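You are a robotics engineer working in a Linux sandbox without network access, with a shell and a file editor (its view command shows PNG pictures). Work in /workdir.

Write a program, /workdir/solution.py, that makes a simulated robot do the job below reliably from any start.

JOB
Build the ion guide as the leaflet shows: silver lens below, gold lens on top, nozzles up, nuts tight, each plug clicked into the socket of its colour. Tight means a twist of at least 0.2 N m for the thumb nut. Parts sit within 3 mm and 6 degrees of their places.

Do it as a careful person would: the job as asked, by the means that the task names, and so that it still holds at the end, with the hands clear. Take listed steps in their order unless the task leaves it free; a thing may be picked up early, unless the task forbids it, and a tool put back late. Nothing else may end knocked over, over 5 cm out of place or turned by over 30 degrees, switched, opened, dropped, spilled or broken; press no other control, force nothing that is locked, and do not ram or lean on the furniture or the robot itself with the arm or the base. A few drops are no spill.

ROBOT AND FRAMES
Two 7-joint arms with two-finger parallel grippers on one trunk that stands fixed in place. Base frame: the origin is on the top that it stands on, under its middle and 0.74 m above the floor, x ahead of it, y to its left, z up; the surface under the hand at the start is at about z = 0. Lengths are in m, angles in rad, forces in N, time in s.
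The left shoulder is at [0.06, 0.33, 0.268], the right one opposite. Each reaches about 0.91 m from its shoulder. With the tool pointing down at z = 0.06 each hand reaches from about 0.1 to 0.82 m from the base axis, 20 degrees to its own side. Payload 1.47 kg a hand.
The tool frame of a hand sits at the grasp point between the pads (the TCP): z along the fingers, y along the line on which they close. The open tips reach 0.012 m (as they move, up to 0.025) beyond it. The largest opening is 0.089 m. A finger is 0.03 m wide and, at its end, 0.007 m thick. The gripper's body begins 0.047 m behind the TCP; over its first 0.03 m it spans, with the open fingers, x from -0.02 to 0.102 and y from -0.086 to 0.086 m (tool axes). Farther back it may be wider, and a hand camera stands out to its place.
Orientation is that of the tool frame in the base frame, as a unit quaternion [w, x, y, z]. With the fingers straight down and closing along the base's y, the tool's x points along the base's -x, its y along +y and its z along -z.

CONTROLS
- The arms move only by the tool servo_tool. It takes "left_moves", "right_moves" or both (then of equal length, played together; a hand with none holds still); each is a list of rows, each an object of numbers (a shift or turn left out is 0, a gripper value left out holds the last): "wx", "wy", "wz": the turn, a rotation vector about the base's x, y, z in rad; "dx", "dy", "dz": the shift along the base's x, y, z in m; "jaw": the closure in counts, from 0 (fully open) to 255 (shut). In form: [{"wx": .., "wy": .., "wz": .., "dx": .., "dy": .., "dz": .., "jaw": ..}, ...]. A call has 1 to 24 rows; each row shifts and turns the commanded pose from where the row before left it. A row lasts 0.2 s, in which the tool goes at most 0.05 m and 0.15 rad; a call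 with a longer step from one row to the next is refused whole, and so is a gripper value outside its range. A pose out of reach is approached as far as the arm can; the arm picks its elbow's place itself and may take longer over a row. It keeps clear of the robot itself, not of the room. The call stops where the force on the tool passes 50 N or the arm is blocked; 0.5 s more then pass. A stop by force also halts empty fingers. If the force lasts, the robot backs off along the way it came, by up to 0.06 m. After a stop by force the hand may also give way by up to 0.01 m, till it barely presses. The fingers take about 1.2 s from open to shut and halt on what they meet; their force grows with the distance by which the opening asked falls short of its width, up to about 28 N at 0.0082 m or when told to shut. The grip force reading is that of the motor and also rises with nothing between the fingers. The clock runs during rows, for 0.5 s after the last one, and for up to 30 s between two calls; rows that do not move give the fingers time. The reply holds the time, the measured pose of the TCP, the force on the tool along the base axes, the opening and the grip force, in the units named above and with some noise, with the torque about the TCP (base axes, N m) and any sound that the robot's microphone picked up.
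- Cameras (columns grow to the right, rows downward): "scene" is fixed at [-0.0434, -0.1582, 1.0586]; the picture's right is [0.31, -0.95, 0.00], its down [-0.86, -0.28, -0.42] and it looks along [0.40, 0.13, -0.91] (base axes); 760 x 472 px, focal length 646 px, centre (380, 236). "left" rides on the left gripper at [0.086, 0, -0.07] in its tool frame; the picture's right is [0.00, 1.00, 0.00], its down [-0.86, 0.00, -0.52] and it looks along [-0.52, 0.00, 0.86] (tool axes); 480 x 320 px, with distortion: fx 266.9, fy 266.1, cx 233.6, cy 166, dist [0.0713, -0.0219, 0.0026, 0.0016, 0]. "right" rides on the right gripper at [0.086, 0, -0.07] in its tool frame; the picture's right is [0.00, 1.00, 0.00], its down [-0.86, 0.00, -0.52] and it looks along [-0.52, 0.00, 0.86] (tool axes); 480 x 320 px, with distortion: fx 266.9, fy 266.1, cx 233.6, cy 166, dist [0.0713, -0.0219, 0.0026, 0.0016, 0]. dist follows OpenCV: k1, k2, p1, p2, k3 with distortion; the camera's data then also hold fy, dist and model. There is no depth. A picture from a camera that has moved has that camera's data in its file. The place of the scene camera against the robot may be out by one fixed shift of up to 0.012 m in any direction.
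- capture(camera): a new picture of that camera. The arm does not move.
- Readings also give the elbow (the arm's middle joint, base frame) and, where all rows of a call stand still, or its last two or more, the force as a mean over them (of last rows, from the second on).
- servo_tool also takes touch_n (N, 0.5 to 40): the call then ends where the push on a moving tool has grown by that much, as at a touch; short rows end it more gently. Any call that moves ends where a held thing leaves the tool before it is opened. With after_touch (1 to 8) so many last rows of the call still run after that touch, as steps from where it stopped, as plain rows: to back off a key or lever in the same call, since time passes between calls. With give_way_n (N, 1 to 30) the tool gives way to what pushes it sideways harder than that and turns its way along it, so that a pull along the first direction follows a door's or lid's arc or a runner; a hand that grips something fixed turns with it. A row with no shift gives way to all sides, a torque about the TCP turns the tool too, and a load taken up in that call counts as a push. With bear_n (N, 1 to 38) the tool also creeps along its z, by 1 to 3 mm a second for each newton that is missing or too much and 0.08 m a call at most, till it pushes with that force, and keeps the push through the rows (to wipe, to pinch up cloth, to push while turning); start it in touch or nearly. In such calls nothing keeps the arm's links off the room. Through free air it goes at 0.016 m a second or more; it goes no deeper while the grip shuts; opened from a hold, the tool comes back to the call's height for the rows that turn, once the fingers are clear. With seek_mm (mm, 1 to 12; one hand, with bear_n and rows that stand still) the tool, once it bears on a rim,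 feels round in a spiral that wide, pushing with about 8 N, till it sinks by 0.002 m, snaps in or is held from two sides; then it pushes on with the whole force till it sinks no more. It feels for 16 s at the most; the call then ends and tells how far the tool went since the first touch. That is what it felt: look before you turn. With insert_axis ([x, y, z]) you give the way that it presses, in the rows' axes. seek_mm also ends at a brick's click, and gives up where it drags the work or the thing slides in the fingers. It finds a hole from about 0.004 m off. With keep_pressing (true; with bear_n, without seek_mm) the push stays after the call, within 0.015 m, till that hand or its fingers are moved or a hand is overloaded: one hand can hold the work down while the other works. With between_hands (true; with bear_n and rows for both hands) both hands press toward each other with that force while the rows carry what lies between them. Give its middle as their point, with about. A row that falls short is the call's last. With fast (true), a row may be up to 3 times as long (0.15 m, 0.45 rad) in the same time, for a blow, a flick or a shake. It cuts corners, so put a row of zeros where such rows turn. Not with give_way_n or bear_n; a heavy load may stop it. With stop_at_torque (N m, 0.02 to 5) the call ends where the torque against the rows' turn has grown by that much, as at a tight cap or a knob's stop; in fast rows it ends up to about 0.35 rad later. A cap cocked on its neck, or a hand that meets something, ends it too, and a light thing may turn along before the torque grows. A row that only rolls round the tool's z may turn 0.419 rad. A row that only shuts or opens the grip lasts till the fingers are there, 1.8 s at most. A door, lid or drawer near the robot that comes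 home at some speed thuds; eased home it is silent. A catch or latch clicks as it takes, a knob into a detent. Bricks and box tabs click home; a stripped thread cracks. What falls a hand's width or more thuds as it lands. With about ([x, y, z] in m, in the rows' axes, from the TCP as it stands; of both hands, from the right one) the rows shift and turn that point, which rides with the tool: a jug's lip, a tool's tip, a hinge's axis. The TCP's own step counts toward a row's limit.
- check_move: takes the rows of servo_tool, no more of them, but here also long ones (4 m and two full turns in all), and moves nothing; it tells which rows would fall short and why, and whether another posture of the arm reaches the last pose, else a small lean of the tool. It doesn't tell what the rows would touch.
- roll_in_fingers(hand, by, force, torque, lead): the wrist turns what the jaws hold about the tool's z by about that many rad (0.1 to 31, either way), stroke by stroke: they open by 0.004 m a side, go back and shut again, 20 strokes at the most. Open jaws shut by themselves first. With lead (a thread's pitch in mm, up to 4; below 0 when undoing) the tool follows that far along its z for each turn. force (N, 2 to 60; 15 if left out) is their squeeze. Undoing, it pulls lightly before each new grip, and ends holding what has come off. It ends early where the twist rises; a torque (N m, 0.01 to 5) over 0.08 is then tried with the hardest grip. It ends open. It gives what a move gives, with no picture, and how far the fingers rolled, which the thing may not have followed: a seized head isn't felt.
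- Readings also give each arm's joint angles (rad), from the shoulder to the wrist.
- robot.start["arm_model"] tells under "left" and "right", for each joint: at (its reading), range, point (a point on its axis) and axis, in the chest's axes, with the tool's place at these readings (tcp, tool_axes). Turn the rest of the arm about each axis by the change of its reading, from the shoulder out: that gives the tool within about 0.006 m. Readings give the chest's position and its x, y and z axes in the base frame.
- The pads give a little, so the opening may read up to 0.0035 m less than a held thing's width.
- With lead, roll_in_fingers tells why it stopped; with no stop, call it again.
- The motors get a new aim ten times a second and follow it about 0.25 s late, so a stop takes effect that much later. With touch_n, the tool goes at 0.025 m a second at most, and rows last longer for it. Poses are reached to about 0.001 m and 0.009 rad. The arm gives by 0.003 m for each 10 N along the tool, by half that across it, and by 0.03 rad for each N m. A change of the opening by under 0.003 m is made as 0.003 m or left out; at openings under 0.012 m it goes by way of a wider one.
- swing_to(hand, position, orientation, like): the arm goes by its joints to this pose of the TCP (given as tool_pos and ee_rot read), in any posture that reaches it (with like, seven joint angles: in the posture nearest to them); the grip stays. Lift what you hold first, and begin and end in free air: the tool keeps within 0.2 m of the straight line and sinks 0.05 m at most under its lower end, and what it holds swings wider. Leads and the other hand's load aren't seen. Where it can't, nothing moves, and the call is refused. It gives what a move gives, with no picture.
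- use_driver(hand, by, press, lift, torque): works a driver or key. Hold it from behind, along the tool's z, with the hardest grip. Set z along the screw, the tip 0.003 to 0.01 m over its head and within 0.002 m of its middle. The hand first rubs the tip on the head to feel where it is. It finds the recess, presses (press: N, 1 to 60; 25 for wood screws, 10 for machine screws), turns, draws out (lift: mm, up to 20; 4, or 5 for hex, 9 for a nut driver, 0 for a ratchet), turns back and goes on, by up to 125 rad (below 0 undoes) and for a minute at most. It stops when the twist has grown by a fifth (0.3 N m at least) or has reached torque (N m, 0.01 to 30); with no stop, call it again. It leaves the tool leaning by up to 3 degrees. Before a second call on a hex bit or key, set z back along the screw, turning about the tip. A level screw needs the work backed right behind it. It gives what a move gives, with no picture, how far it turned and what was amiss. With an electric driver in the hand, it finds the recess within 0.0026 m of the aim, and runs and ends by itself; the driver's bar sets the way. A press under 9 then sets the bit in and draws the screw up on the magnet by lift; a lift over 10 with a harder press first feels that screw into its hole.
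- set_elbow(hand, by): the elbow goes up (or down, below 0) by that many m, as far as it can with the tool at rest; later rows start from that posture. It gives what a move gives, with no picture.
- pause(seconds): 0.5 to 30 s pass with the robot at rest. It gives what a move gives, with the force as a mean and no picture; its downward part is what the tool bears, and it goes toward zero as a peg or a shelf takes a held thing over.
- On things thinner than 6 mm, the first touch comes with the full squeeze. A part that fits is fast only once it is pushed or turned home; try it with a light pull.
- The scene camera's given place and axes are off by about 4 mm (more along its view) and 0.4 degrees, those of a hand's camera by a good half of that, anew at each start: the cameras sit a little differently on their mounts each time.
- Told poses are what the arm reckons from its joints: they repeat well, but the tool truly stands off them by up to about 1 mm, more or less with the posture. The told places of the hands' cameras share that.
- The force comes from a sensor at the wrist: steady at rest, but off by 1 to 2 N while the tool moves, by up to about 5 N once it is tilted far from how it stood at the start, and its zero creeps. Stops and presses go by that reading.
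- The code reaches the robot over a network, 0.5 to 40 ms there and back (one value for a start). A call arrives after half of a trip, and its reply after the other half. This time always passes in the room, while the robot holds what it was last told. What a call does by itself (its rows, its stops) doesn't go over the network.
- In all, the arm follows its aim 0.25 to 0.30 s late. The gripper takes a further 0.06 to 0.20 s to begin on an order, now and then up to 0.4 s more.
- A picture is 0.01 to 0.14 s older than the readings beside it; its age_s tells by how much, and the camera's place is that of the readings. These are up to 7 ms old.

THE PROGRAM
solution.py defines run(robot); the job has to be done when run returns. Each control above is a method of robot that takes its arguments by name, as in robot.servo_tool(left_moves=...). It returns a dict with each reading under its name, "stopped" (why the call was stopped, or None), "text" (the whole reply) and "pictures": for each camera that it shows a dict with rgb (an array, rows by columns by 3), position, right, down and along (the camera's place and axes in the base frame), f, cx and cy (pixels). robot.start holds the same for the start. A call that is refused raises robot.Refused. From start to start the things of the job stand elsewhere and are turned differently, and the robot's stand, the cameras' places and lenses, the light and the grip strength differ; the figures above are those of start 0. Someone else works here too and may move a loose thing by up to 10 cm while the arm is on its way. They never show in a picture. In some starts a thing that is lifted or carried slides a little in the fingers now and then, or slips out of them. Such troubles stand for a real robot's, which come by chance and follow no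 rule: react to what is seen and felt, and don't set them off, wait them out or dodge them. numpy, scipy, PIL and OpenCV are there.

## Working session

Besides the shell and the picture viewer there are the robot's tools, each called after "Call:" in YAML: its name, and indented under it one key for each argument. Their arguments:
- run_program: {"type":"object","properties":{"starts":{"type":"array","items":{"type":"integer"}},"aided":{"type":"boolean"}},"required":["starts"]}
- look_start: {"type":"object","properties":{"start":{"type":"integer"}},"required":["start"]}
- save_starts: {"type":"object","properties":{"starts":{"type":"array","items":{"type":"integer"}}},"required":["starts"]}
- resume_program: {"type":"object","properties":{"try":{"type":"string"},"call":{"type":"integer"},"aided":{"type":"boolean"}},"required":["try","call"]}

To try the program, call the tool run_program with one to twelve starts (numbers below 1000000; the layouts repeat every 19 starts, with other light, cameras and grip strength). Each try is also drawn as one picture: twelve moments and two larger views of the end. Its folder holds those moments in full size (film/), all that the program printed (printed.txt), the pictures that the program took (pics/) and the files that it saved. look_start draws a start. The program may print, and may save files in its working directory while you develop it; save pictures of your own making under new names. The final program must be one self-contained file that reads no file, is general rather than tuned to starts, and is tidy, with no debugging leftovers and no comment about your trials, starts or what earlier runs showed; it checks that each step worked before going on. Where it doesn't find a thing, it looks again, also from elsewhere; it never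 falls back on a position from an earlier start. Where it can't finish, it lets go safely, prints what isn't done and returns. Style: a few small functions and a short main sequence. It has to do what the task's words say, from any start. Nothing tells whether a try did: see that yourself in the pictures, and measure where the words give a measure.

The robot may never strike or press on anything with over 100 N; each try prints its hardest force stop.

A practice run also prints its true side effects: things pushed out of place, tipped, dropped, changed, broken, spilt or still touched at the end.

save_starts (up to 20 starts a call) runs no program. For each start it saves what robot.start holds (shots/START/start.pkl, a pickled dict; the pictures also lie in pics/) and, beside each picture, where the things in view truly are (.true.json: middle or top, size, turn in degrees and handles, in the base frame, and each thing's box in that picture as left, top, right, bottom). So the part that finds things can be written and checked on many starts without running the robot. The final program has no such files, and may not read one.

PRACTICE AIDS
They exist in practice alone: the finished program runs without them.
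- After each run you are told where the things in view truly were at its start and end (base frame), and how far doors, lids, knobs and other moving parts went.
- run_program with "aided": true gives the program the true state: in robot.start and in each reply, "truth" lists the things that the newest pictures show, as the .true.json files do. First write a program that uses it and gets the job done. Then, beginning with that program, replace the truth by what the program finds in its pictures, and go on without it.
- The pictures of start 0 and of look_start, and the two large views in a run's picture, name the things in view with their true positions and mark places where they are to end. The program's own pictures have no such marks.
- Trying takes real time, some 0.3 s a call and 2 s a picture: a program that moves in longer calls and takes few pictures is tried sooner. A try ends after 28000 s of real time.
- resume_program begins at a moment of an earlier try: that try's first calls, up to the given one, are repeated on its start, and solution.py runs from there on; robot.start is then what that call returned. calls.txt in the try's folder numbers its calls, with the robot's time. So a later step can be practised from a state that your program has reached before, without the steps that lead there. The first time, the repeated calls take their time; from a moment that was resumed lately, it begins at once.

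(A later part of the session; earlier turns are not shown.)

```bash
cd /workdir && cat src/g_look.py src/h_skills.py
```

```text
# ---------------------------------------------------------------- looking

# Bearing, distance, tilt and turn of a hand for each picture of a look over the table.
LOOKOUTS = [(90, 0.24, 0.05, 0), (38, 0.38, 0.3, 0), (-5, 0.43, 0.45, 0), (-38, 0.47, 0.45, 0),
            (-35, 0.28, 0.1, 0), (-68, 0.22, 0, 0), (-55, 0.27, 0.2, 1.0), (20, 0.27, 0.05, 0)]

# How far a pose may be off before a fit: shifts along and turns about x, y and z.
ON_TABLE = (0.004, 0.004, 0.0003, 0.002, 0.002, 0.1)
ASKEW = (0.004, 0.004, 0.006, 0.15, 0.15, 0.1)
FROM_ASIDE = (0.004, 0.004, 0.001, 0.003, 0.003, 0.05)
ON_SEAT = (0.0004, 0.0004, 0.004, 0.01, 0.01, 0.01)
IN_FINGERS = (0.001, 0.0002, 0.001, 0.003, 0.015, 0.003)
SLID_IN_FINGERS = (0.003, 0.0002, 0.005, 0.003, 0.1, 0.003)
NUDGES = [(0, 0), (0.004, 0), (-0.004, 0), (0, 0.004), (0, -0.004)]


def measure(bench, thing, guess, views, doubt=ON_TABLE):
    """A thing's pose as the views show it, and how well its edges and its paint agree with them (0 to 1)."""
    with thing.supposed_at(guess):
        views = [view.behind(bench.bodies(thing)[1:]) for view in views]
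    pose, share = refine(thing.shape, guess, views, doubt)
    return pose, share * paint_share(thing.kind, pose, views)


def best_fit(bench, thing, guess, views):
    """Like measure, but tries a part with unlike ends both ways round, and one that has strayed also askew."""
    fits = [measure(bench, thing, guess, views)]
    if thing.kind in PLUGS or thing.kind == "nut" and thing.strayed:
        pivot = shift(*thing.shape.solids[1, :3] if abs(guess[2, 2]) < 0.7 else thing.shape.middle)
        fits.append(measure(bench, thing, guess @ pivot @ UPSIDE_DOWN @ inverse(pivot), views))
    pose, quality = max(fits, key=lambda fit: fit[1])
    if thing.strayed and thing.kind in HOLDS and len(views) > 1 and quality > 0.05:
        askew, askew_quality = measure(bench, thing, pose, views, ASKEW)
        if askew_quality > quality + 0.08:
            return askew, askew_quality
    return pose, quality


def measure_held(bench, arm, views):
    """Corrects where the held part sits in the fingers; it takes clear signs to believe that it has slid."""
    part, views = arm.load, [view.behind(bench.bodies()[1:]) for view in views]

    def fit(offset, doubt, handicap):
        pads = shift(*apply(offset, [0, 0, HOLDS[part.kind].height]))
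        rest = inverse(pads) @ offset
        v, share = align(part.shape, views, lambda w, view: inverse(view.mount) @ pads @ twist(w) @ rest,
                         doubt, reaches=(10, 5, 2.5, 1.5))
        return share - handicap, pads @ twist(v) @ rest

    slid = shift(*-0.006 * arm.pose[2, :3]) @ arm.as_taken
    fits = [fit(arm.as_taken, IN_FINGERS, 0.0), *(fit(start, SLID_IN_FINGERS, 0.17) for start in (arm.as_taken, slid))]
    share, part.offset = max(fits, key=lambda fit: fit[0])
    if share < 0.15:
        raise Setback(f"the {part.kind} does not sit in the fingers as it should")
    return share


def survey(bench, arm, turn):
    views = []
    for bearing, radius, tilt, own_turn in LOOKOUTS:
        with contextlib.suppress(Blocked):
            bench.travel(arm, arm.lookout(bearing, radius, tilt, own_turn + turn))
            views.append(arm.look())
    if arm.tint is None:
        arm.tint = table_tint(views)
        for view in views:
            view.balance(arm.tint)
    return views


def best_views(views, thing, pose):
    points = apply(pose, thing.shape.skin[::5])
    merits = [view.sees(points).mean() / length(view.camera[:3, 3] - points.mean(0)) for view in views]
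    return [views[i] for i in np.argsort(merits)[-3:]]


def guesses(bench, thing, views):
    """Poses in which a thing may be, as (how likely, pose)."""
    bodies, rests = bench.bodies(thing), RESTS[thing.kind]
    anywhere = thing.strayed and thing.kind in HOLDS
    for (rest, z, angles), ledge in itertools.product(rests, LEDGES) if anywhere else [(rests[0], 0)]:
        rest = shift(z=ledge) @ rest, z + ledge, angles
        for score, pose in candidates(thing.kind, rest, views, bodies[1:], 3 + len(bench.all(thing.kind))):
            middle = apply(pose, thing.shape.middle)
            taken = any(length(middle - apply(place, shape.middle)) < 0.015 for shape, place in bodies
                        if shape.radius < 2 * thing.shape.radius)
            gap = clearance(thing.shape, pose, bodies)
            if thing.kind not in HOLDS or not taken and gap > -0.006 and (gap < 0.006 or not ledge):
                yield score, pose
    if anywhere and thing.bound_for is not None:
        for rise in np.arange(0, STUD_TOP - thing.bound_for[2, 3], 0.006) if thing.kind in ON_STUDS else (0, 0.004):
            yield 0.5, shift(z=rise) @ thing.bound_for
    if anywhere and thing.kind == "rod":
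        for slot in bench.free_slots(thing):
            yield from ((0.5, pose) for pose in [slot, *(slot @ spin(angle) @ LEANING_IN_BORE for angle in turns(20))])


def locate(bench, thing, views):
    """Finds a thing in the views, unless they show that it has stayed where it was."""
    def fit(score, guess):
        pose, quality = best_fit(bench, thing, guess, best_views(views, thing, guess))
        misses = sum(length((pose - missed)[:3, 3]) < 0.01 for missed in thing.missed_at)
        return np.sqrt(score * quality) * 0.8 ** min(misses, 3), pose

    least = 0.15 if thing.lost else max(0.25, fit(1.0, thing.pose)[0])
    if least < 0.45:
        merit, pose = max((fit(*guess) for guess in guesses(bench, thing, views)), key=lambda f: f[0], default=(0, 0))
        if merit > least:
            thing.put(level_across(pose) if thing.kind in HOLDS and HOLDS[thing.kind].symmetry > 2 else pose)


def level_across(pose):
    """The pose of a round part, turned about its axis until its y is level."""
    return pose @ spin(np.arctan2(pose[2, 1], pose[2, 0]))


def search(bench, views, wanted):
    """Looks over the table, from new places each time, until the wanted things are found."""
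    for turn in (None, 0.0, 0.7, -0.7):
        for arm in bench.arms:
            if turn is not None and not arm.load:
                views += survey(bench, arm, turn)
        for thing in wanted if views else ():
            locate(bench, thing, views)
        if not any(thing.lost for thing in wanted):
            return
    raise Failure("not found: " + ", ".join(thing.kind for thing in wanted if thing.lost))


def calibrate(bench, arm):
    """Finds how a hand's camera truly sits, from pictures of the flange taken all round."""
    flange, views = bench.flange, []
    toward = flange.pose[:2, 3] - arm.pivots[0, :2]
    middle = [*(arm.pivots[0, :2] + toward * np.clip(length(toward), 0.28, 0.52) / length(toward)), 0.23]
    facing = np.arctan2(toward[1], toward[0]) + np.pi
    bench.travel(arm, shift(z=0.06) @ pointing(middle, facing - 2.36))
    for turn, aside, tilt in ((-2.36, 0, 0), (-0.79, 0, 0), (0, -0.06, 0), (0, 0, -0.4), (0, 0, 0.4),
                              (0.79, 0, 0), (1.57, 0.06, 0), (2.36, 0, 0)):
        arm.move(pointing(middle, facing + turn) @ shift(0, aside, -0.05 * tilt) @ pitch(tilt) @ shift(0.12 * tilt))
        views.append(arm.look())
    arm.move(shift(z=0.06) @ arm.aim)
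    v, share = align(flange.shape, views,
                     lambda w, view: inverse(view.camera @ twist(w[:6])) @ shift(*w[6:9]) @ flange.pose @ spin(w[9]),
                     [0.0025, 0.0025, 0.005, 0.004, 0.004, 0.004, 0.005, 0.005, 0.0002, 0.05], (10, 6, 4, 2.5, 1.5, 1.5))
    if share < 0.5:
        raise Missing(flange)
    arm.mount[:], arm.calibrated = arm.mount @ twist(v[:6]), True
    flange.put(shift(*v[6:9]) @ flange.pose @ spin(v[9]))


def get_to_know(bench):
    """Finds the flange, calibrates the cameras on it and finds everything else."""
    views = []
    search(bench, views, bench.things[:2])
    for arm in reversed(bench.arms):
        if not arm.calibrated:
            calibrate(bench, arm)
    search(bench, views, bench.things)
    return True


# ---------------------------------------------------------------- handling

# Where to try an entry (mm along and across the camera's line of sight, along which it judges least well).
HOPS = sorted(itertools.product(range(-4, 5), (0, 0.9, -0.9, 1.8, -1.8)), key=lambda hop: hop[0] ** 2 + 3 * hop[1] ** 2)[:25]
PIN_LENGTH, BORE_LENGTH = 0.009, 0.012
THREAD_PITCH, NUT_HOME, NUT_TORQUE, LEAST_TORQUE = 0.001, 0.160, 0.35, 0.26


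def come_over(bench, way):
    arm, bench.last_way = way.arm, way
    bench.travel(arm, way.route[0], way.joints)
    if not arm.load:
        arm.set_jaws(way.opening)
    if not arm.could_go(*way.route[2:], *way.route[3::-1]):
        raise Blocked(f"the {arm.side} arm can't get down there")
    arm.way = way


def back_out(arm):
    """Leaves the work by the route on which the hand came; where that is barred, it first edges away from the robot."""
    for _ in range(3 if arm.way else 0):
        route = arm.way.route
        nearest = length(route[:, :3, 3] - arm.aim[:3, 3]).argmin()
        rise = shift(z=max(route[0, 2, 3] - arm.aim[2, 3], 0)) @ arm.aim
        if arm.move(*[rise] if is_upright(route) else route[:max(nearest, 1)][::-1]) or not hemmed_in(arm.aim):
            break
        away = (berthed(arm.aim) - arm.aim)[:2, 3]
        arm.move(shift(*0.02 * away / length(away), 0.005) @ arm.aim, touch_n=10)
    arm.way = None


def reach_round(bench, part, way):
    """Puts the open fingers round a part, after a close look at it."""
    arm, (corner, hover) = way.arm, way.route[2:4]
    come_over(bench, way)
    arm.go(corner, hover)
    views = [arm.look()]
    pose, quality = max((best_fit(bench, part, shift(*nudge) @ way.pose, views) for nudge in NUDGES), key=lambda f: f[1])
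    if quality < 0.3:
        raise Missing(part)
    part.put(pose, part.carrier)
    if length(turn_between(pose, way.pose)) > 0.3:
        raise Setback(f"the {part.kind} lies otherwise than it seemed")
    tool = pose @ way.grip.pose
    arm.go(pose @ inverse(way.pose) @ halfway(hover, way.tool))
    if not arm.move(tool, touch_n=7) and not arm.is_at(tool):
        raise Setback(f"something is in the way of the {part.kind}")


def pick(bench, part, way):
    arm = way.arm
    reach_round(bench, part, way)
    arm.set_jaws(0)
    if abs(arm.opening - way.grip.width) > 0.003:
        raise Missing(part)
    arm.as_taken = inverse(way.grip.pose)
    arm.as_taken[[0, 2], 3] = (inverse(arm.pose) @ part.pose)[[0, 2], 3]
    arm.load, arm.grip, part.carrier, part.offset = part, way.grip, arm, arm.as_taken
    back_out(arm)


def release(arm, pose, carrier=None):
    """Lets go of the held part, which then has a given pose, and backs out."""
    part, arm.load = arm.load, None
    part.put(pose, carrier)
    arm.set_jaws(arm.opening + RELEASE_OPENING)
    back_out(arm)


def set_down(bench, way):
    """Sets the held part on the table or into the rack."""
    arm, in_rack = way.arm, way.arm.load.kind == "rod" and way.pose[2, 2] > 0.9
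    come_over(bench, way)
    arm.go(shift(z=HOVER) @ way.tool)
    if in_rack:
        feel_in(bench, arm, bench.rack, shift(z=BORE_LENGTH) @ inverse(bench.rack.pose) @ way.pose)
    arm.lower(arm.aim[2, 3] - way.tool[2, 3] + 0.002, 6)
    release(arm, way.pose)


def remeasure(bench, thing, views, held=None):
    """Measures the flange, the rack or a mounted part anew; what stands on the table is taken to stand level."""
    views, guess = [view.behind([(held.shape, view.tool @ held.offset)] if held else []) for view in views], thing.pose
    if not thing.carrier:
        guess = shift(*guess[:2, 3]) @ spin(np.arctan2(guess[1, 0], guess[0, 0]))
    pose, quality = measure(bench, thing, guess, views, FROM_ASIDE)
    if quality < 0.2:
        raise Missing(thing)
    thing.put(pose, thing.carrier)


def sight(bench, arm, over):
    """Measures the flange and the held part from both sides of a pose over the studs."""
    views = []
    for side in (-0.04, 0.04):
        arm.go(over @ shift(y=side))
        views.append(arm.look())
    measure_held(bench, arm, views)
    remeasure(bench, bench.flange, views, arm.load)
    arm.go(over)


def aside(tool, hop):
    across = tool[:3, 1]
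    return shift(*0.001 * (hop[0] * np.cross(across, [0, 0, 1]) + hop[1] * across)) @ tool


def feel_in(bench, arm, anchor, entry):
    """Lowers the held part into its entry, a pose on the anchor; where it meets a rim, it tries a little aside."""
    part = arm.load

    def hover(height):
        return shift(z=height) @ anchor.pose @ entry @ inverse(part.offset)

    arm.go(hover(0.008))
    for count, hop in enumerate(HOPS):
        if count % 8 == 0:
            views = [arm.look()]
            measure_held(bench, arm, views)
            if part.kind == "rod":
                remeasure(bench, anchor, views, part)
        arm.go(aside(hover(0.004), hop))
        if arm.lower(0.010, 6, speed=0.01) > 0.008:
            return
        arm.go(shift(z=0.005) @ arm.aim)
    raise Setback(f"the {part.kind} does not go in")


def lead_down(arm, bottom):
    """Leads the held part down its studs or its hole until the tool is at a height; eases it past what it meets."""
    line = arm.aim
    for count, hop in enumerate(HOPS[:7]):
        if count:
            arm.go(aside(shift(z=arm.aim[2, 3] + 0.003 - line[2, 3]) @ line, hop))
        arm.lower(arm.aim[2, 3] - bottom + 0.002, 10)
        if arm.pose[2, 3] < bottom + 0.003:
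            return
    raise Setback(f"the {arm.load.kind} does not go down")


def click_in(arm, bottom):
    for force in (28, 38):
        arm.lower(arm.aim[2, 3] - bottom + 0.014, force, speed=0.01)
        if any("snap" in sound or "click" in sound for sound in arm.sounds):
            return
    raise Setback(f"the {arm.load.kind} does not click in")


def inspect(bench, arm, part, leeway):
    """Looks at a part that was just mounted, slantwise from above; tells how much higher it sits than it should."""
    across = arm.aim[:3, 1]
    arm.move(pointing([*part.pose[:2, 3], TRAVEL_HEIGHT], np.arctan2(-across[0], across[1])) @ shift(0.06))
    views = [arm.look()]
    remeasure(bench, bench.flange, views)
    pose, quality = measure(bench, part, part.pose, views, ON_SEAT)
    if quality < 0.2 or abs(pose[2, 3] - part.pose[2, 3]) > leeway:
        raise Missing(part)
    return pose[2, 3] - part.pose[2, 3]


def mount(bench, way, anchor):
    """Brings the held part to its seat, as far down as the hand has room, and lets go."""
    arm, part = way.arm, way.arm.load
    seat, height = inverse(anchor.pose) @ way.pose, way.pose[2, 3]
    seated, part.bound_for = way.pose @ way.grip.pose, way.pose
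    come_over(bench, way)
    sight(bench, arm, shift(z=STUD_TOP + 0.02 - height) @ seated)
    arm.sounds.clear()
    feel_in(bench, arm, anchor, shift(z=STUD_TOP - height if part.kind in ON_STUDS else PIN_LENGTH) @ seat)
    bottom = (anchor.pose @ seat @ inverse(part.offset) + way.tool - seated)[2, 3]
    (click_in if part.kind in PLUGS else lead_down)(arm, bottom)
    release(arm, anchor.pose @ seat, anchor)
    if part.kind not in PLUGS:
        inspect(bench, arm, part, 0.005)
    part.mounted = True


def screw(bench, nut, height):
    """Screws a nut down to a height over the flange's foot; tells whether it came tight before that."""
    way = cheapest(takings(bench, nut, [next(grips(nut))]))
    if not way:
        raise Setback("a nut can't be reached")
    arm, tight = way.arm, False
    reach_round(bench, nut, way)
    for _ in range(6):
        angle = (nut.offset[2, 3] - height) / THREAD_PITCH * 2 * np.pi
        if tight or angle < 1:
            break
        reply = arm.command("roll_in_fingers", hand=arm.side, by=min(angle, 20), lead=1000 * THREAD_PITCH, torque=NUT_TORQUE)
        nut.offset = shift(z=-THREAD_PITCH * reply.get("fingers rolled", 0) / (2 * np.pi)) @ nut.offset
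        slip = re.search(r"at about ([0-9.]+) N m", arm.stopped)
        arm.aim, tight = arm.pose, float(slip[1]) > LEAST_TORQUE if slip else "twist" in arm.stopped
    back_out(arm)
    if (lag := inspect(bench, arm, nut, 0.009)) > 0.004:
        nut.offset = shift(z=lag) @ nut.offset
    return tight and nut.offset[2, 3] < NUT_HOME + 0.003


def tighten(bench):
    """Runs both nuts down and tightens them by turns: one alone would tip the upper yoke over on the rods."""
    nuts = bench.all("nut", mounted=True)
    for _ in range(6):
        height = min(max(nut.offset[2, 3] for nut in nuts) - 0.0013, NUT_HOME + 0.0005)
        if all([screw(bench, nut, min(height, nut.offset[2, 3] - 0.0005)) for nut in nuts]):
            return True
    raise Failure("the nuts do not come tight")
```

```bash
cd /workdir && cat src/i_main.py dev/hooks.py dev/lib.py dev/ev.py dev/brief.py dev/build.py dev/evalplan.py
```

```text
# ---------------------------------------------------------------- the job

def at(x, y, z):
    return shift(x / 1000, y / 1000, z / 1000)


# The leaflet's steps: a part, the thing that takes it, and its seat on that thing (mm).
STEPS = [
    ("red plug", "flange", at(-SOCKET_X, SOCKET_Y, 19)), ("blue plug", "flange", at(SOCKET_X, SOCKET_Y, 19)),
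    ("silver lens", "flange", at(0, 0, 18)),
    *(("spacer", "flange", at(x, 0, 22)) for x in (-STUD_X, STUD_X)),
    ("yoke", "flange", at(0, 0, 34)),
    *(("rod", "yoke", at(x, y, 1)) for x, y in ROD_HOLES),
    ("yoke", "flange", at(0, 0, 134)),
    *(("spacer", "flange", at(x, 0, 144)) for x in (-STUD_X, STUD_X)),
    ("gold lens", "flange", at(0, 0, 156)),
    *(("nut", "flange", at(x, 0, 166)) for x in (-STUD_X, STUD_X)),
]
ATTEMPTS = 40


def fetch(bench, kind, seat):
    """Picks up a part of a kind, if possible so that it can go straight to its seat; gives the arm that holds it."""
    parts = [part for part in bench.all(kind) if part.strayed] or bench.all(kind)
    for plan, part in itertools.product((taking_for_seat, taking_for_detour), parts):
        if way := plan(bench, part, seat):
            pick(bench, part, way)
            return way.arm
    if not parts[0].strayed:
        raise Missing(parts[0])
    bench.start_afresh(f"no {kind} can be reached")


def install(bench, kind, anchor_kind, seat):
    """Moves a part of a kind to its seat, or to where it is better to take; tells whether the seat is filled."""
    anchor = bench.all(anchor_kind, mounted=anchor_kind != "flange")[0]
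    goal = anchor.pose @ seat
    for part in bench.all(kind):
        if kind not in PLUGS and length((part.pose - goal)[:3, 3]) < 0.004 and part.carrier not in bench.arms:
            part.put(goal, anchor)
            part.mounted = True
            return True
    arm = next((arm for arm in bench.arms if arm.load), None) or fetch(bench, kind, goal)
    holding = bench, arm, arm.load, arm.grip
    direct = way_to_seat(*holding, goal)
    if not direct or bench.regrip:
        if way := cheapest(ways_aside(*holding, goal)) or cheapest(ways_aside(*holding, None)):
            set_down(bench, way)
            return False
    if not direct:
        bench.start_afresh(f"there is no place for the {kind}")
    mount(bench, direct, anchor)
    return True


def recover(bench, setback):
    """Gets the hands clear, notes what not to try again, and looks for what has gone astray."""
    missing = isinstance(setback, Missing)
    bench.regrip = type(setback) is Setback and any(arm.load for arm in bench.arms)
    if bench.last_way and not (missing and setback.thing.lost):
        bench.dead_ends.append(bench.last_way)
    bench.last_way = None
    if missing:
        (bench.flange if setback.thing.mounted else setback.thing).lose()
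    for arm in bench.arms:
        if arm.way and not arm.load and arm.opening < arm.way.opening - 0.003:
            arm.set_jaws(arm.way.opening)
        back_out(arm)
    loose = [thing for thing in bench.things if not thing.mounted and thing.carrier not in bench.arms]
    if any(thing.strayed and thing.lost for thing in loose):
        search(bench, [], loose)


def persist(bench, task, *arguments):
    """Works at a task until it tells that it is done."""
    setback = None
    bench.dead_ends.clear()
    for _ in range(ATTEMPTS):
        try:
            bench.regrip = False
            if setback:
                recover(bench, setback)
            if task(bench, *arguments):
                return
            setback = None
        except Setback as error:
            setback = error
    raise Failure(str(setback or "too many attempts"))


def put_away(bench, arm):
    """Sets the held part on a free spot, if need be just as it is held."""
    bench.dead_ends.clear()
    for way in itertools.islice(ways_aside(bench, arm, arm.load, arm.grip, None), 4):
        with contextlib.suppress(Blocked):
            return set_down(bench, way)
        back_out(arm)
    spot = next(spot for spot in free_spots(bench, arm.load) if spot[2, 2] < 0.9 or arm.load.kind != "rod")
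    over = shift(*(spot - arm.load.pose)[:2, 3]) @ arm.aim
    arm.move(over)
    arm.lower(over[2, 3], 6)
    release(arm, arm.load.pose)
    arm.move(over)


def leave_off(bench):
    """Sets down what is still held and takes the hands clear."""
    for arm in sorted(bench.arms, key=lambda arm: not arm.way and not arm.load):
        for _ in range(3):
            with contextlib.suppress(Setback):
                back_out(arm)
                if arm.load:
                    put_away(bench, arm)
                arm.swing(arm.parking)
                break


def run(robot):
    bench = Bench(robot)
    for arm in bench.arms:
        arm.move(shift(z=0.34 - arm.aim[2, 3]) @ arm.aim)
    try:
        persist(bench, get_to_know)
        for step in STEPS:
            persist(bench, install, *step)
        persist(bench, tighten)
    except Failure as failure:
        loose = [thing.kind for thing in bench.things if thing.kind in HOLDS and not thing.mounted]
        print(f"Not finished: {failure}. Not mounted: {', '.join(loose) or 'nothing'}. The nuts are not both tight.")
    leave_off(bench)
# ---- dev hooks
import pickle, time, os, traceback, re
np.set_printoptions(precision=4, suppress=True, linewidth=200)
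LOG = open('log.txt', 'w'); STATE = {'n': 0, 'clock': 0, 'truth': [], 'caps': 0}
TN = {'guide flange':'flange','entrance lens':'silver lens','exit lens':'gold lens','rod yoke':'yoke','lens spacer':'spacer','pole rod':'rod','thumb nut':'nut','red shorting plug':'red plug','blue shorting plug':'blue plug','plug stand':'stand','rod stand':'rack','ion guide leaflet':'leaflet','lens rest':'tray'}
def log(*a): print('%d %.0f' % (STATE['n'], STATE['clock']), *a, file=LOG, flush=True)
class Spy:
    def __init__(s, robot): s._r = robot; s.start = robot.start; s.Refused = robot.Refused
    def __getattr__(s, name):
        f = getattr(s._r, name)
        def call(**k):
            STATE['n'] += 1
            try: r = f(**k)
            except s._r.Refused as e:
                log('   REFUSED', name, str(e)[:200]); raise
            STATE['clock'] = r.get('clock', STATE['clock'])
            if name == 'check_move':
                if 'fall short' in r['text']: log('   CHECK', r['text'][:200])
                return r
            if name == 'capture': STATE['truth'] = r.get('truth', []); STATE['caps'] += 1; return r
            h = k.get('hand') or ('left' if 'left_moves' in k else 'right' if 'right_moves' in k else None)
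            if h:
                rows = k.get(h + '_moves', []); o = {a: b for a, b in k.items() if 'moves' not in a and a not in ('hand', 'position', 'orientation', 'like')}
                d = np.array([[x.get(c, 0) for c in ('dx', 'dy', 'dz')] for x in rows]).sum(0) * 1000 if rows else ''
                extra = {a: b for a, b in r.items() if not a.startswith(('left_', 'right_', 'chest')) and a not in ('text', 'pictures', 'clock', 'stopped', 'truth') and 'allow a turn' not in a and 'head pan' not in a}
                log('   .', name[:5], h[0], np.round(d, 1) if rows else '', rows[0].get('jaw', '') if rows else '', o or '', '->', np.round(np.array(r[h + '_tool_pos']) * 1000, 1), 'F', r[h + '_contact_force'], 'Tz', r[h + '_ft_torque'][2], 'w', r[h + '_opening'], re.sub(r'stopped in row \d+ \(\w+ hand\): ', 'STOP ', r['stopped'] or '').replace('the force on the tool changed by as much as was asked', 'touch').split(';')[0][:90], extra or '')
            return r
        return call
def truth_of(kind, pose):
    c = apply(pose, SHAPES[kind].middle); T = [t for t in STATE['truth'] if TN.get(t['name']) == kind]
    if not T: return ''
    t = min(T, key=lambda t: length(c - t['centre']))
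    return 'err %s tilt %s yaw %s' % (np.round((c - t['centre']) * 1000, 1), t['tilt'], t['yaw'])
def wrapf(name, before=None, after=None):
    f = globals()[name]
    def g(*a, **k):
        t0 = time.process_time(); m = before(*a, **k) if before else None
        r = f(*a, **k)
        if after: after(r, m, time.process_time() - t0, *a, **k)
        return r
    globals()[name] = g
def rv(a, b): return np.round(turn_between(a, b), 3)
wrapf('measure', None, lambda r, m, t, bench, thing, guess, *a, **k: STATE.get('quiet') or log('  measure', thing.kind, 'q %.2f' % r[1], 'moved', np.round((r[0] - guess)[:3, 3] * 1000, 1), rv(guess, r[0]), truth_of(thing.kind, r[0]), ))
def held_log(r, m, t, bench, arm, v):
    part = arm.load; m = arm.as_taken
    log('  held', part.kind, 'q %.2f' % r, 'moved', np.round((apply(part.offset, part.shape.middle) - apply(m, part.shape.middle)) * 1000, 1), rv(m, part.offset), truth_of(part.kind, part.pose))
wrapf('measure_held', None, held_log)
def fit_log(r, m, t, bench, thing, guess, views):
    STATE['quiet'] = m
    if not m and np.allclose(guess, bench.last_way.pose): rec('measure', thing, guess, views, bench, args=()); STATE['fits'] = []
    if not m:
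        STATE['fits'].append(r)
        if len(STATE['fits']) == len(NUDGES):
            p, q = max(STATE['fits'], key=lambda f: f[1]); g = bench.last_way.pose
            log('  measure', thing.kind, 'q %.2f' % q, 'moved', np.round((p - g)[:3, 3] * 1000, 1), rv(g, p), truth_of(thing.kind, p))
wrapf('best_fit', lambda *a: (STATE.get('quiet'), STATE.update(quiet=1))[0], fit_log)
def located(r, m, t, bench, thing, views):
    STATE.update(quiet=0)
    if thing.lost or thing.strayed or not np.allclose(m, thing.pose) and m[2, 3] > -1: log(' LOCATE', thing.kind, '%.1fs' % t, np.round(apply(thing.pose, thing.shape.middle), 3), 'axis', np.round(thing.pose[:3, 2], 2), truth_of(thing.kind, thing.pose))
wrapf('locate', lambda bench, thing, views: (STATE.update(quiet=1), thing.pose)[1], located)
def desc(w): return '%s c%.1f w%.0f tilt %.2f at %s J%s' % (w.arm.side, w.cost, w.opening * 1000, np.arctan2(w.tool[2, 0], -w.tool[2, 2]), np.round(w.tool[:3, 3], 3), np.round(w.joints, 1))
wrapf('reach_round', lambda bench, part, way: log('PICK', part.kind, desc(way)))
for nm in ('set_down', 'mount'): wrapf(nm, lambda bench, way, *a, nm=nm: log(nm.upper(), way.arm.load.kind, desc(way)))
def flatten(bench):
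    objs = [*bench.arms, *bench.things]; ix = lambda o: None if o is None else [o is x for x in objs].index(True)
    return dict(arms=[{k: v for k, v in vars(a).items() if k not in ('robot', 'load', 'grip', 'way')} for a in bench.arms],
                things=[(t.kind, t.offset, ix(t.carrier), t.mounted, t.strayed) for t in bench.things], n=STATE['n'])
def unflatten(d, robot):
    bench = Bench.__new__(Bench); bench.arms = []; bench.dead_ends = []; bench.last_way = None; bench.regrip = False
    for v in d['arms']:
        a = Arm.__new__(Arm); vars(a).update(v); a.robot = robot; a.load = a.grip = a.way = a.as_taken = None; bench.arms.append(a)
    bench.things = [Thing(k, o) for k, o, *_ in d['things']]; objs = [*bench.arms, *bench.things]
    for t, (k, o, c, m, l) in zip(bench.things, d['things']): t.carrier = None if c is None else objs[c]; t.mounted = m; t.strayed = l is True
    bench.flange, bench.rack = bench.all('flange')[0], bench.all('rack')[0]
    return bench
def begin(bench, task, *a):
    STATE['step'] = STATE.get('step', -2) + 1
    log('STEP', STATE['step'], task.__name__, a[0] if a and isinstance(a[0], str) else ''); pickle.dump(dict(flatten(bench), step=STATE['step']), open('state_%02d_%04d.pkl' % (max(STATE['step'], 0), STATE['n']), 'wb'))
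wrapf('persist', begin)
wrapf('calibrate', lambda b, arm: arm.mount.copy(), lambda r, m, t, b, arm: log('CAL', arm.side, np.round((inverse(m) @ arm.mount)[:3, 3] * 1000, 1), rv(m, arm.mount), truth_of('flange', b.flange.pose)))
REC = {'views': {}, 'calls': []}
_look = Arm.look
def look(self):
    v = _look(self); v.n = STATE['caps']
    REC['views'][v.n] = dict(call=STATE['n'], side=self.side, tool=v.tool, mount=self.mount, opening=self.opening, tint=self.tint, truth=STATE['truth'])
    return v
Arm.look = look
def rec(name, thing, pose, views, bench=None, **k):
    REC['calls'].append(dict(name=name, n=STATE['n'], kind=thing.kind, pose=pose, offset=thing.offset.copy(), views=[v.n for v in views], bound_for=thing.bound_for, strayed=thing.strayed,
        things=bench and [(t.kind, t.pose if t.carrier not in bench.arms else None, t.offset, t is thing, t.mounted) for t in bench.things], **k))
wrapf('measure', lambda bench, thing, guess, views, *a, **k: STATE.get('quiet') or rec('measure', thing, guess, views, bench, args=a))
wrapf('measure_held', lambda bench, arm, views: rec('held', arm.load, arm.load.pose, views, bench, as_taken=arm.as_taken))
wrapf('locate', lambda bench, thing, views: thing.strayed and thing.lost and rec('locate', thing, thing.pose, views, bench))
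wrapf('recover', lambda b, e: log('RECOVER', repr(e)))
real_run = run
def run(robot):
    try: real_run(Spy(robot))
    except Exception as e:
        log(traceback.format_exc()); print('FAILED', repr(e)[:100])
    log('END'); pickle.dump(REC, open('rec.pkl', 'wb'))
import sys,glob,json,pickle,time
sys.path.insert(0,'/workdir/dev')
from build import build
exec(compile(build(out='/tmp/sol_lib.py'),'/tmp/sol_lib.py','exec'))
from cam import load
from mont import mont
np.set_printoptions(precision=4,suppress=True,linewidth=170)
def draw(view,bodies,scale=3,crop=None,col=(255,0,255),self_only=False):
    im=cv2.resize(view.rgb.astype(np.uint8),None,fx=scale,fy=scale,interpolation=cv2.INTER_CUBIC)
    allp=[]
    for sh,po in bodies:
        _,px,_=view.outline(sh,po); allp.append(px)
        for u in px: cv2.circle(im,tuple(np.round((u+.5)*scale-.5).astype(int)),1 if scale>2 else 0,col,-1)
    if crop:
        px=np.vstack(allp); c=((px.min(0)+px.max(0))/2*scale).astype(int) if len(px) else np.array([240,160])*scale
        im=cv2.getRectSubPix(im,crop,tuple(map(float,c)))
    return im
def tpose(t,z=None):
    p=shift(t['centre'][0],t['centre'][1],t['foot_top_z'][0] if z is None else z)@spin(np.radians(t['yaw']))
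    if 'plug' in t['name'] and 'stand' not in t['name']:
        p=shift(*t['centre'])@spin(np.radians(t['yaw']))@pitch(-np.pi/2)@shift(0,0,-0.0165)
    return p
NAMES={'guide flange':'flange','entrance lens':'silver lens','exit lens':'gold lens','rod yoke':'yoke','lens spacer':'spacer','pole rod':'rod','thumb nut':'nut','red shorting plug':'red plug','blue shorting plug':'blue plug','plug stand':'stand','rod stand':'rack','ion guide leaflet':'leaflet','lens rest':'tray'}
def survey(i):
    return pickle.load(open(glob.glob('/workdir/runs/01[12]_start%d/survey.pkl'%(19+i))[0],'rb'))
MOUNT = shift(0.0857, 0, -0.0705) @ pitch(-0.5432) @ spin(np.pi / 2)
FLAT=[.005,.005,.002,.01,.01,.1]

def hview(pic,opening=.089,corr=np.eye(4)):
    tool=camera_pose(pic)@inverse(MOUNT); return View(pic,tool,MOUNT@corr,[(fingers(round(opening*1000)),tool)])

def sviews(i):
    pics,truth=survey(i); V=[]
    for h in('left','right'):
        W=[hview(p[3]) for p in pics if p[0]==h]
        for v in W: v.blockers.append((ROBOT_FEET,np.eye(4))); v.hand=h
        t=table_tint(W)
        for v in W: v.balance(t)
        V+=W
    return V,truth
class Run:
    def __init__(s,d):
        s.d=d if d.startswith('/') else '/workdir/runs/'+d; s.R=pickle.load(open(s.d+'/rec.pkl','rb')); s.F=[f for f in sorted(glob.glob(s.d+'/pics/*.png'),key=lambda f:int(f.split('/')[-1].split('_')[0])) if '/000_' not in f]
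        s.calls=s.R['calls']
    def view(s,n):
        r=s.R['views'][n]; v=View(load(s.F[n-1]),r['tool'],r['mount'],[(ROBOT_FEET,UPRIGHT),(fingers(round(1000*r['opening'])),r['tool'])]); v.truth=r['truth']; v.side=r['side']
        if r['tint'] is not None: v.balance(r['tint'])
        return v
    def views(s,c): return [s.view(n) for n in c['views']]
    def at(s,n,name=None): return [c for c in s.calls if c['n']==n and name in(None,c['name'])]
import sys,re,itertools
# ev.py runs/X... : one line per step with the setbacks
for d in sys.argv[1:]:
    print('==',d); steps=[]
    for l in open(d+'/log.txt'):
        w=l.split()
        if ' STEP ' in l: steps.append([' '.join(w[3:4]+w[5:] or w[3:])+'@'+w[0]])
        elif 'RECOVER' in l: steps[-1].append(re.sub(r"the |is not where it should be|[\"']|Setback|hand |arm ",'',l.split('RECOVER')[1].strip()).replace(' )',')'))
        elif 'left the tool' in l: steps[-1].append('SLIP@'+w[0])
        elif 'SET_DOWN' in l: steps[-1].append('down')
        elif 'Error' in l: steps[-1].append(l.strip()[:80])
        elif 'STOP' in l and 'touch' not in l: steps[-1].append('STOP@'+w[0]+l.split('STOP')[1][:30].strip())
    for s in steps:
        if len(s)>1: print(' ',' '.join(k+('x%d'%n if n>1 else '') for k,n in ((k,len(list(g))) for k,g in itertools.groupby(s)))[:420])
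import sys,re
# brief.py runs/X [from_call to_call] : compact log
for d in [a for a in sys.argv[1:] if not a.isdigit()]:
    R=[int(a) for a in sys.argv[1:] if a.isdigit()]; print('==',d)
    for l in open(d+'/log.txt'):
        m=re.match(r'(\d+) ',l)
        if R and (not m or not R[0]<=int(m[1])<=R[1]): continue
        if not R and (' . ' in l and 'touch' not in l and 'heard' not in l and 'STOP' not in l or 'discover' in l or 'STEP' in l or not m and not l.startswith(('Setback','Missing','  File'))and 'Error' not in l): continue
        l=re.sub(r'\s+',' ',l).replace('[ ','[').replace(' ]',']').replace("{'touch_n': ",'t').replace('-0. ','0 ').replace('0. ','0 ').replace('-0.]','0]').replace(', ',' ')
        print(l[:210])
import glob,sys
def build(extra=(),out='/workdir/solution.py'):
    s=''.join(open(f).read() for f in sorted(glob.glob('/workdir/src/*.py')))
    for e in extra: s+='\n\n'+open(e).read()
    open(out,'w').write(s); return s
if __name__=='__main__': print(len(build(sys.argv[1:]).splitlines()),'lines')
exec(open('/workdir/dev/lib.py').read())
class R: pass
def blank_bench(i):
    r=R(); r.start=pickle.load(open(f'/workdir/shots/{i}/start.pkl','rb')); return Bench(r)
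def truth_bench(i):
    b=blank_bench(i)
    for t in survey(i)[1]:
        k=NAMES[t['name']]; p=tpose(t)
        if k=='leaflet': p=shift(t['centre'][0]-.0965,t['centre'][1],0)@pitch(-LEAFLET_SLOPE)
        if k=='rod' or any(x.kind==k and length(x.pose[:3,3]-p[:3,3])<.01 for x in b.things): continue
        [x for x in b.all(k) if x.lost][0].put(p)
    return b
def tl(r): return np.arctan2(r.tool[2,0],-r.tool[2,2])
def plan_step(b,kind,seat):
    txt=kind[:3]+':'
    for _ in range(4):
        P=[p for p in b.all(kind) if not p.lost]
        if not P: return txt+'NOT IN TRUTH'
        p=P[0]; w=taking_for_seat(b,p,seat)
        if w:
            l=way_to_seat(b,w.arm,p,w.grip,seat)
            p.put(seat,b.flange); p.mounted=True
            return txt+'%s%.1f c%.1f+%.1f g%.1f s%d'%(w.arm.side[0],tl(w),w.cost,l.cost,w.grip.cost,1000*(l.tool-l.pose@l.grip.pose)[2,3]+.5)
        w=taking_for_detour(b,p,seat)
        if not w: break
        l=cheapest(ways_aside(b,w.arm,p,w.grip,seat)) or cheapest(ways_aside(b,w.arm,p,w.grip,None))
        txt+='via(%s%.1f c%.1f g%.1f to %s z%.1f)'%(w.arm.side[0],tl(w),w.cost,w.grip.cost,np.round(l.pose[:2,3],2),l.pose[2,2]); p.put(l.pose)
    txt+='FAIL at %s'%np.round(p.pose[:2,3],3); p.put(seat,b.flange); p.mounted=True
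    return txt
if __name__=='__main__':
  for i in map(int,sys.argv[1:]):
    b=truth_bench(i); t0=time.time()
    out=[plan_step(b,kind,b.flange.pose@(shift(z=.034) if a=='yoke' else UPRIGHT)@s) for kind,a,s in STEPS]
    print(i,'%.0fs'%(time.time()-t0),' | '.join(out),flush=True)
```

```bash
cd /workdir && python dev/ev.py runs/026_start{67,69,70,71,72} | cut -c1-500; python dev/brief.py runs/026_start67 | tail -60
```

```text
== runs/026_start67
  1 blue plug@145 Missing(blue plug) down
  10 yoke@546 Blocked(left cant get down there)x2 Missing(yoke) Blocked(no yoke can be reached) Blocked(left cant get down there)x2 Blocked(no yoke can be reached) Blocked(left cant get down there)x2 Blocked(no yoke can be reached) Blocked(left cant get down there)x2 Blocked(no yoke can be reached) Blocked(left cant get down there)x2 Blocked(no yoke can be reached) Blocked(left cant get down there)x2 Blocked(no yoke ca
== runs/026_start69
  0 red plug@105 down
  5 yoke@301 Missing(yoke)
  8 rod@456 (rod does not go in) down Missing(rod) Blocked(no rod can be reached)
== runs/026_start70
  0 red plug@105 Missing(red plug) down
  1 blue plug@204 down
  2 silver lens@269 SLIP@282 Missing(silver lens)
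== runs/026_start71
  0 red plug@105 down Missing(red plug) Blocked(left found no way)x2 downx36
== runs/026_start72
  0 red plug@105 down Missing(red plug) Blocked(no red plug can be reached)
624 853 PICK yoke left c5.6 w64 tilt 0.97 at [0.186 0.321 0.026] J[0.5 -1.2 -0.6 2.6 -0.2 1.8 -1.7] 
627 859 CHECK left hand would fall short: row 7 (row 7: the arm would meet the robot's body; short by 0.017 m and 0.07 rad; another posture of the arm reaches the last pose) 
627 859 RECOVER Blocked("the left arm can't get down there") 
627 859 RECOVER Blocked('no yoke can be reached') 
627 859 PICK yoke left c4.0 w64 tilt 0.80 at [0.184 0.317 0.027] J[0.6 -1.2 -0.5 2.6 -0.3 1.7 -1.6] 
630 869 CHECK left hand would fall short: row 6 (row 6: the arm would meet the robot's body; short by 0.024 m and 0.087 rad; another posture of the arm reaches the last pose) 
630 869 RECOVER Blocked("the left arm can't get down there") 
630 869 PICK yoke left c5.6 w64 tilt 0.97 at [0.186 0.321 0.026] J[0.5 -1.2 -0.6 2.6 -0.2 1.8 -1.7] 
633 875 CHECK left hand would fall short: row 7 (row 7: the arm would meet the robot's body; short by 0.017 m and 0.07 rad; another posture of the arm reaches the last pose) 
633 875 RECOVER Blocked("the left arm can't get down there") 
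633 875 RECOVER Blocked('no yoke can be reached') 
633 875 PICK yoke left c4.0 w64 tilt 0.80 at [0.184 0.317 0.027] J[0.6 -1.2 -0.5 2.6 -0.3 1.7 -1.6] 
636 885 CHECK left hand would fall short: row 6 (row 6: the arm would meet the robot's body; short by 0.024 m and 0.087 rad; another posture of the arm reaches the last pose) 
636 885 RECOVER Blocked("the left arm can't get down there") 
636 885 PICK yoke left c5.6 w64 tilt 0.97 at [0.186 0.321 0.026] J[0.5 -1.2 -0.6 2.6 -0.2 1.8 -1.7] 
639 890 CHECK left hand would fall short: row 7 (row 7: the arm would meet the robot's body; short by 0.017 m and 0.07 rad; another posture of the arm reaches the last pose) 
639 890 RECOVER Blocked("the left arm can't get down there") 
639 890 RECOVER Blocked('no yoke can be reached') 
639 890 PICK yoke left c4.0 w64 tilt 0.80 at [0.184 0.317 0.027] J[0.6 -1.2 -0.5 2.6 -0.3 1.7 -1.6] 
642 900 CHECK left hand would fall short: row 6 (row 6: the arm would meet the robot's body; short by 0.024 m and 0.087 rad; another posture of the arm reaches the last pose) 
642 900 RECOVER Blocked("the left arm can't get down there") 
642 900 PICK yoke left c5.6 w64 tilt 0.97 at [0.186 0.321 0.026] J[0.5 -1.2 -0.6 2.6 -0.2 1.8 -1.7] 
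645 906 CHECK left hand would fall short: row 7 (row 7: the arm would meet the robot's body; short by 0.017 m and 0.07 rad; another posture of the arm reaches the last pose) 
645 906 RECOVER Blocked("the left arm can't get down there") 
645 906 RECOVER Blocked('no yoke can be reached') 
645 906 PICK yoke left c4.0 w64 tilt 0.80 at [0.184 0.317 0.027] J[0.6 -1.2 -0.5 2.6 -0.3 1.7 -1.6] 
648 915 CHECK left hand would fall short: row 6 (row 6: the arm would meet the robot's body; short by 0.024 m and 0.087 rad; another posture of the arm reaches the last pose) 
648 915 RECOVER Blocked("the left arm can't get down there") 
648 915 PICK yoke left c5.6 w64 tilt 0.97 at [0.186 0.321 0.026] J[0.5 -1.2 -0.6 2.6 -0.2 1.8 -1.7] 
651 921 CHECK left hand would fall short: row 7 (row 7: the arm would meet the robot's body; short by 0.017 m and 0.07 rad; another posture of the arm reaches the last pose) 
651 921 RECOVER Blocked("the left arm can't get down there") 
651 921 RECOVER Blocked('no yoke can be reached') 
651 921 PICK yoke left c4.0 w64 tilt 0.80 at [0.184 0.317 0.027] J[0.6 -1.2 -0.5 2.6 -0.3 1.7 -1.6] 
654 931 CHECK left hand would fall short: row 6 (row 6: the arm would meet the robot's body; short by 0.024 m and 0.087 rad; another posture of the arm reaches the last pose) 
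654 931 RECOVER Blocked("the left arm can't get down there") 
654 931 PICK yoke left c5.6 w64 tilt 0.97 at [0.186 0.321 0.026] J[0.5 -1.2 -0.6 2.6 -0.2 1.8 -1.7] 
657 936 CHECK left hand would fall short: row 7 (row 7: the arm would meet the robot's body; short by 0.017 m and 0.07 rad; another posture of the arm reaches the last pose) 
657 936 RECOVER Blocked("the left arm can't get down there") 
657 936 RECOVER Blocked('no yoke can be reached') 
657 936 PICK yoke left c4.0 w64 tilt 0.80 at [0.184 0.317 0.027] J[0.6 -1.2 -0.5 2.6 -0.3 1.7 -1.6] 
660 947 CHECK left hand would fall short: row 6 (row 6: the arm would meet the robot's body; short by 0.024 m and 0.087 rad; another posture of the arm reaches the last pose) 
660 947 RECOVER Blocked("the left arm can't get down there") 
660 947 PICK yoke left c5.6 w64 tilt 0.97 at [0.186 0.321 0.026] J[0.5 -1.2 -0.6 2.6 -0.2 1.8 -1.7] 
663 953 CHECK left hand would fall short: row 7 (row 7: the arm would meet the robot's body; short by 0.017 m and 0.07 rad; another posture of the arm reaches the last pose) 
663 953 RECOVER Blocked("the left arm can't get down there") 
663 953 RECOVER Blocked('no yoke can be reached') 
663 953 PICK yoke left c4.0 w64 tilt 0.80 at [0.184 0.317 0.027] J[0.6 -1.2 -0.5 2.6 -0.3 1.7 -1.6] 
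666 965 CHECK left hand would fall short: row 6 (row 6: the arm would meet the robot's body; short by 0.024 m and 0.087 rad; another posture of the arm reaches the last pose) 
666 965 RECOVER Blocked("the left arm can't get down there") 
666 965 PICK yoke left c5.6 w64 tilt 0.97 at [0.186 0.321 0.026] J[0.5 -1.2 -0.6 2.6 -0.2 1.8 -1.7] 
669 971 CHECK left hand would fall short: row 7 (row 7: the arm would meet the robot's body; short by 0.017 m and 0.07 rad; another posture of the arm reaches the last pose) 
669 971 RECOVER Blocked("the left arm can't get down there") 
669 971 RECOVER Blocked('no yoke can be reached') 
669 971 PICK yoke left c4.0 w64 tilt 0.80 at [0.184 0.317 0.027] J[0.6 -1.2 -0.5 2.6 -0.3 1.7 -1.6] 
672 981 CHECK left hand would fall short: row 6 (row 6: the arm would meet the robot's body; short by 0.024 m and 0.087 rad; another posture of the arm reaches the last pose) 
672 981 RECOVER Blocked("the left arm can't get down there") 
672 981 PICK yoke left c5.6 w64 tilt 0.97 at [0.186 0.321 0.026] J[0.5 -1.2 -0.6 2.6 -0.2 1.8 -1.7] 
675 987 CHECK left hand would fall short: row 7 (row 7: the arm would meet the robot's body; short by 0.017 m and 0.07 rad; another posture of the arm reaches the last pose) 
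675 987 RECOVER Blocked("the left arm can't get down there") 
677 995 END 
```

```bash
cd /workdir && ls runs/026_start67 runs/026_start67/film
```

```text
runs/026_start67:
calls.txt
film
film.png
log.txt
pics
printed.txt
rec.pkl
solution.py
state_00_0002.pkl
state_00_0105.pkl
state_01_0145.pkl
state_02_0263.pkl
state_03_0294.pkl
state_04_0330.pkl
state_05_0361.pkl
state_06_0392.pkl
state_07_0429.pkl
state_08_0480.pkl
state_09_0510.pkl
state_10_0546.pkl

runs/026_start67/film:
00_0s.png
01_37s.png
02_62s.png
03_100s.png
04_161s.png
05_225s.png
06_306s.png
07_424s.png
08_596s.png
09_774s.png
10_869s.png
11_995s.png
```

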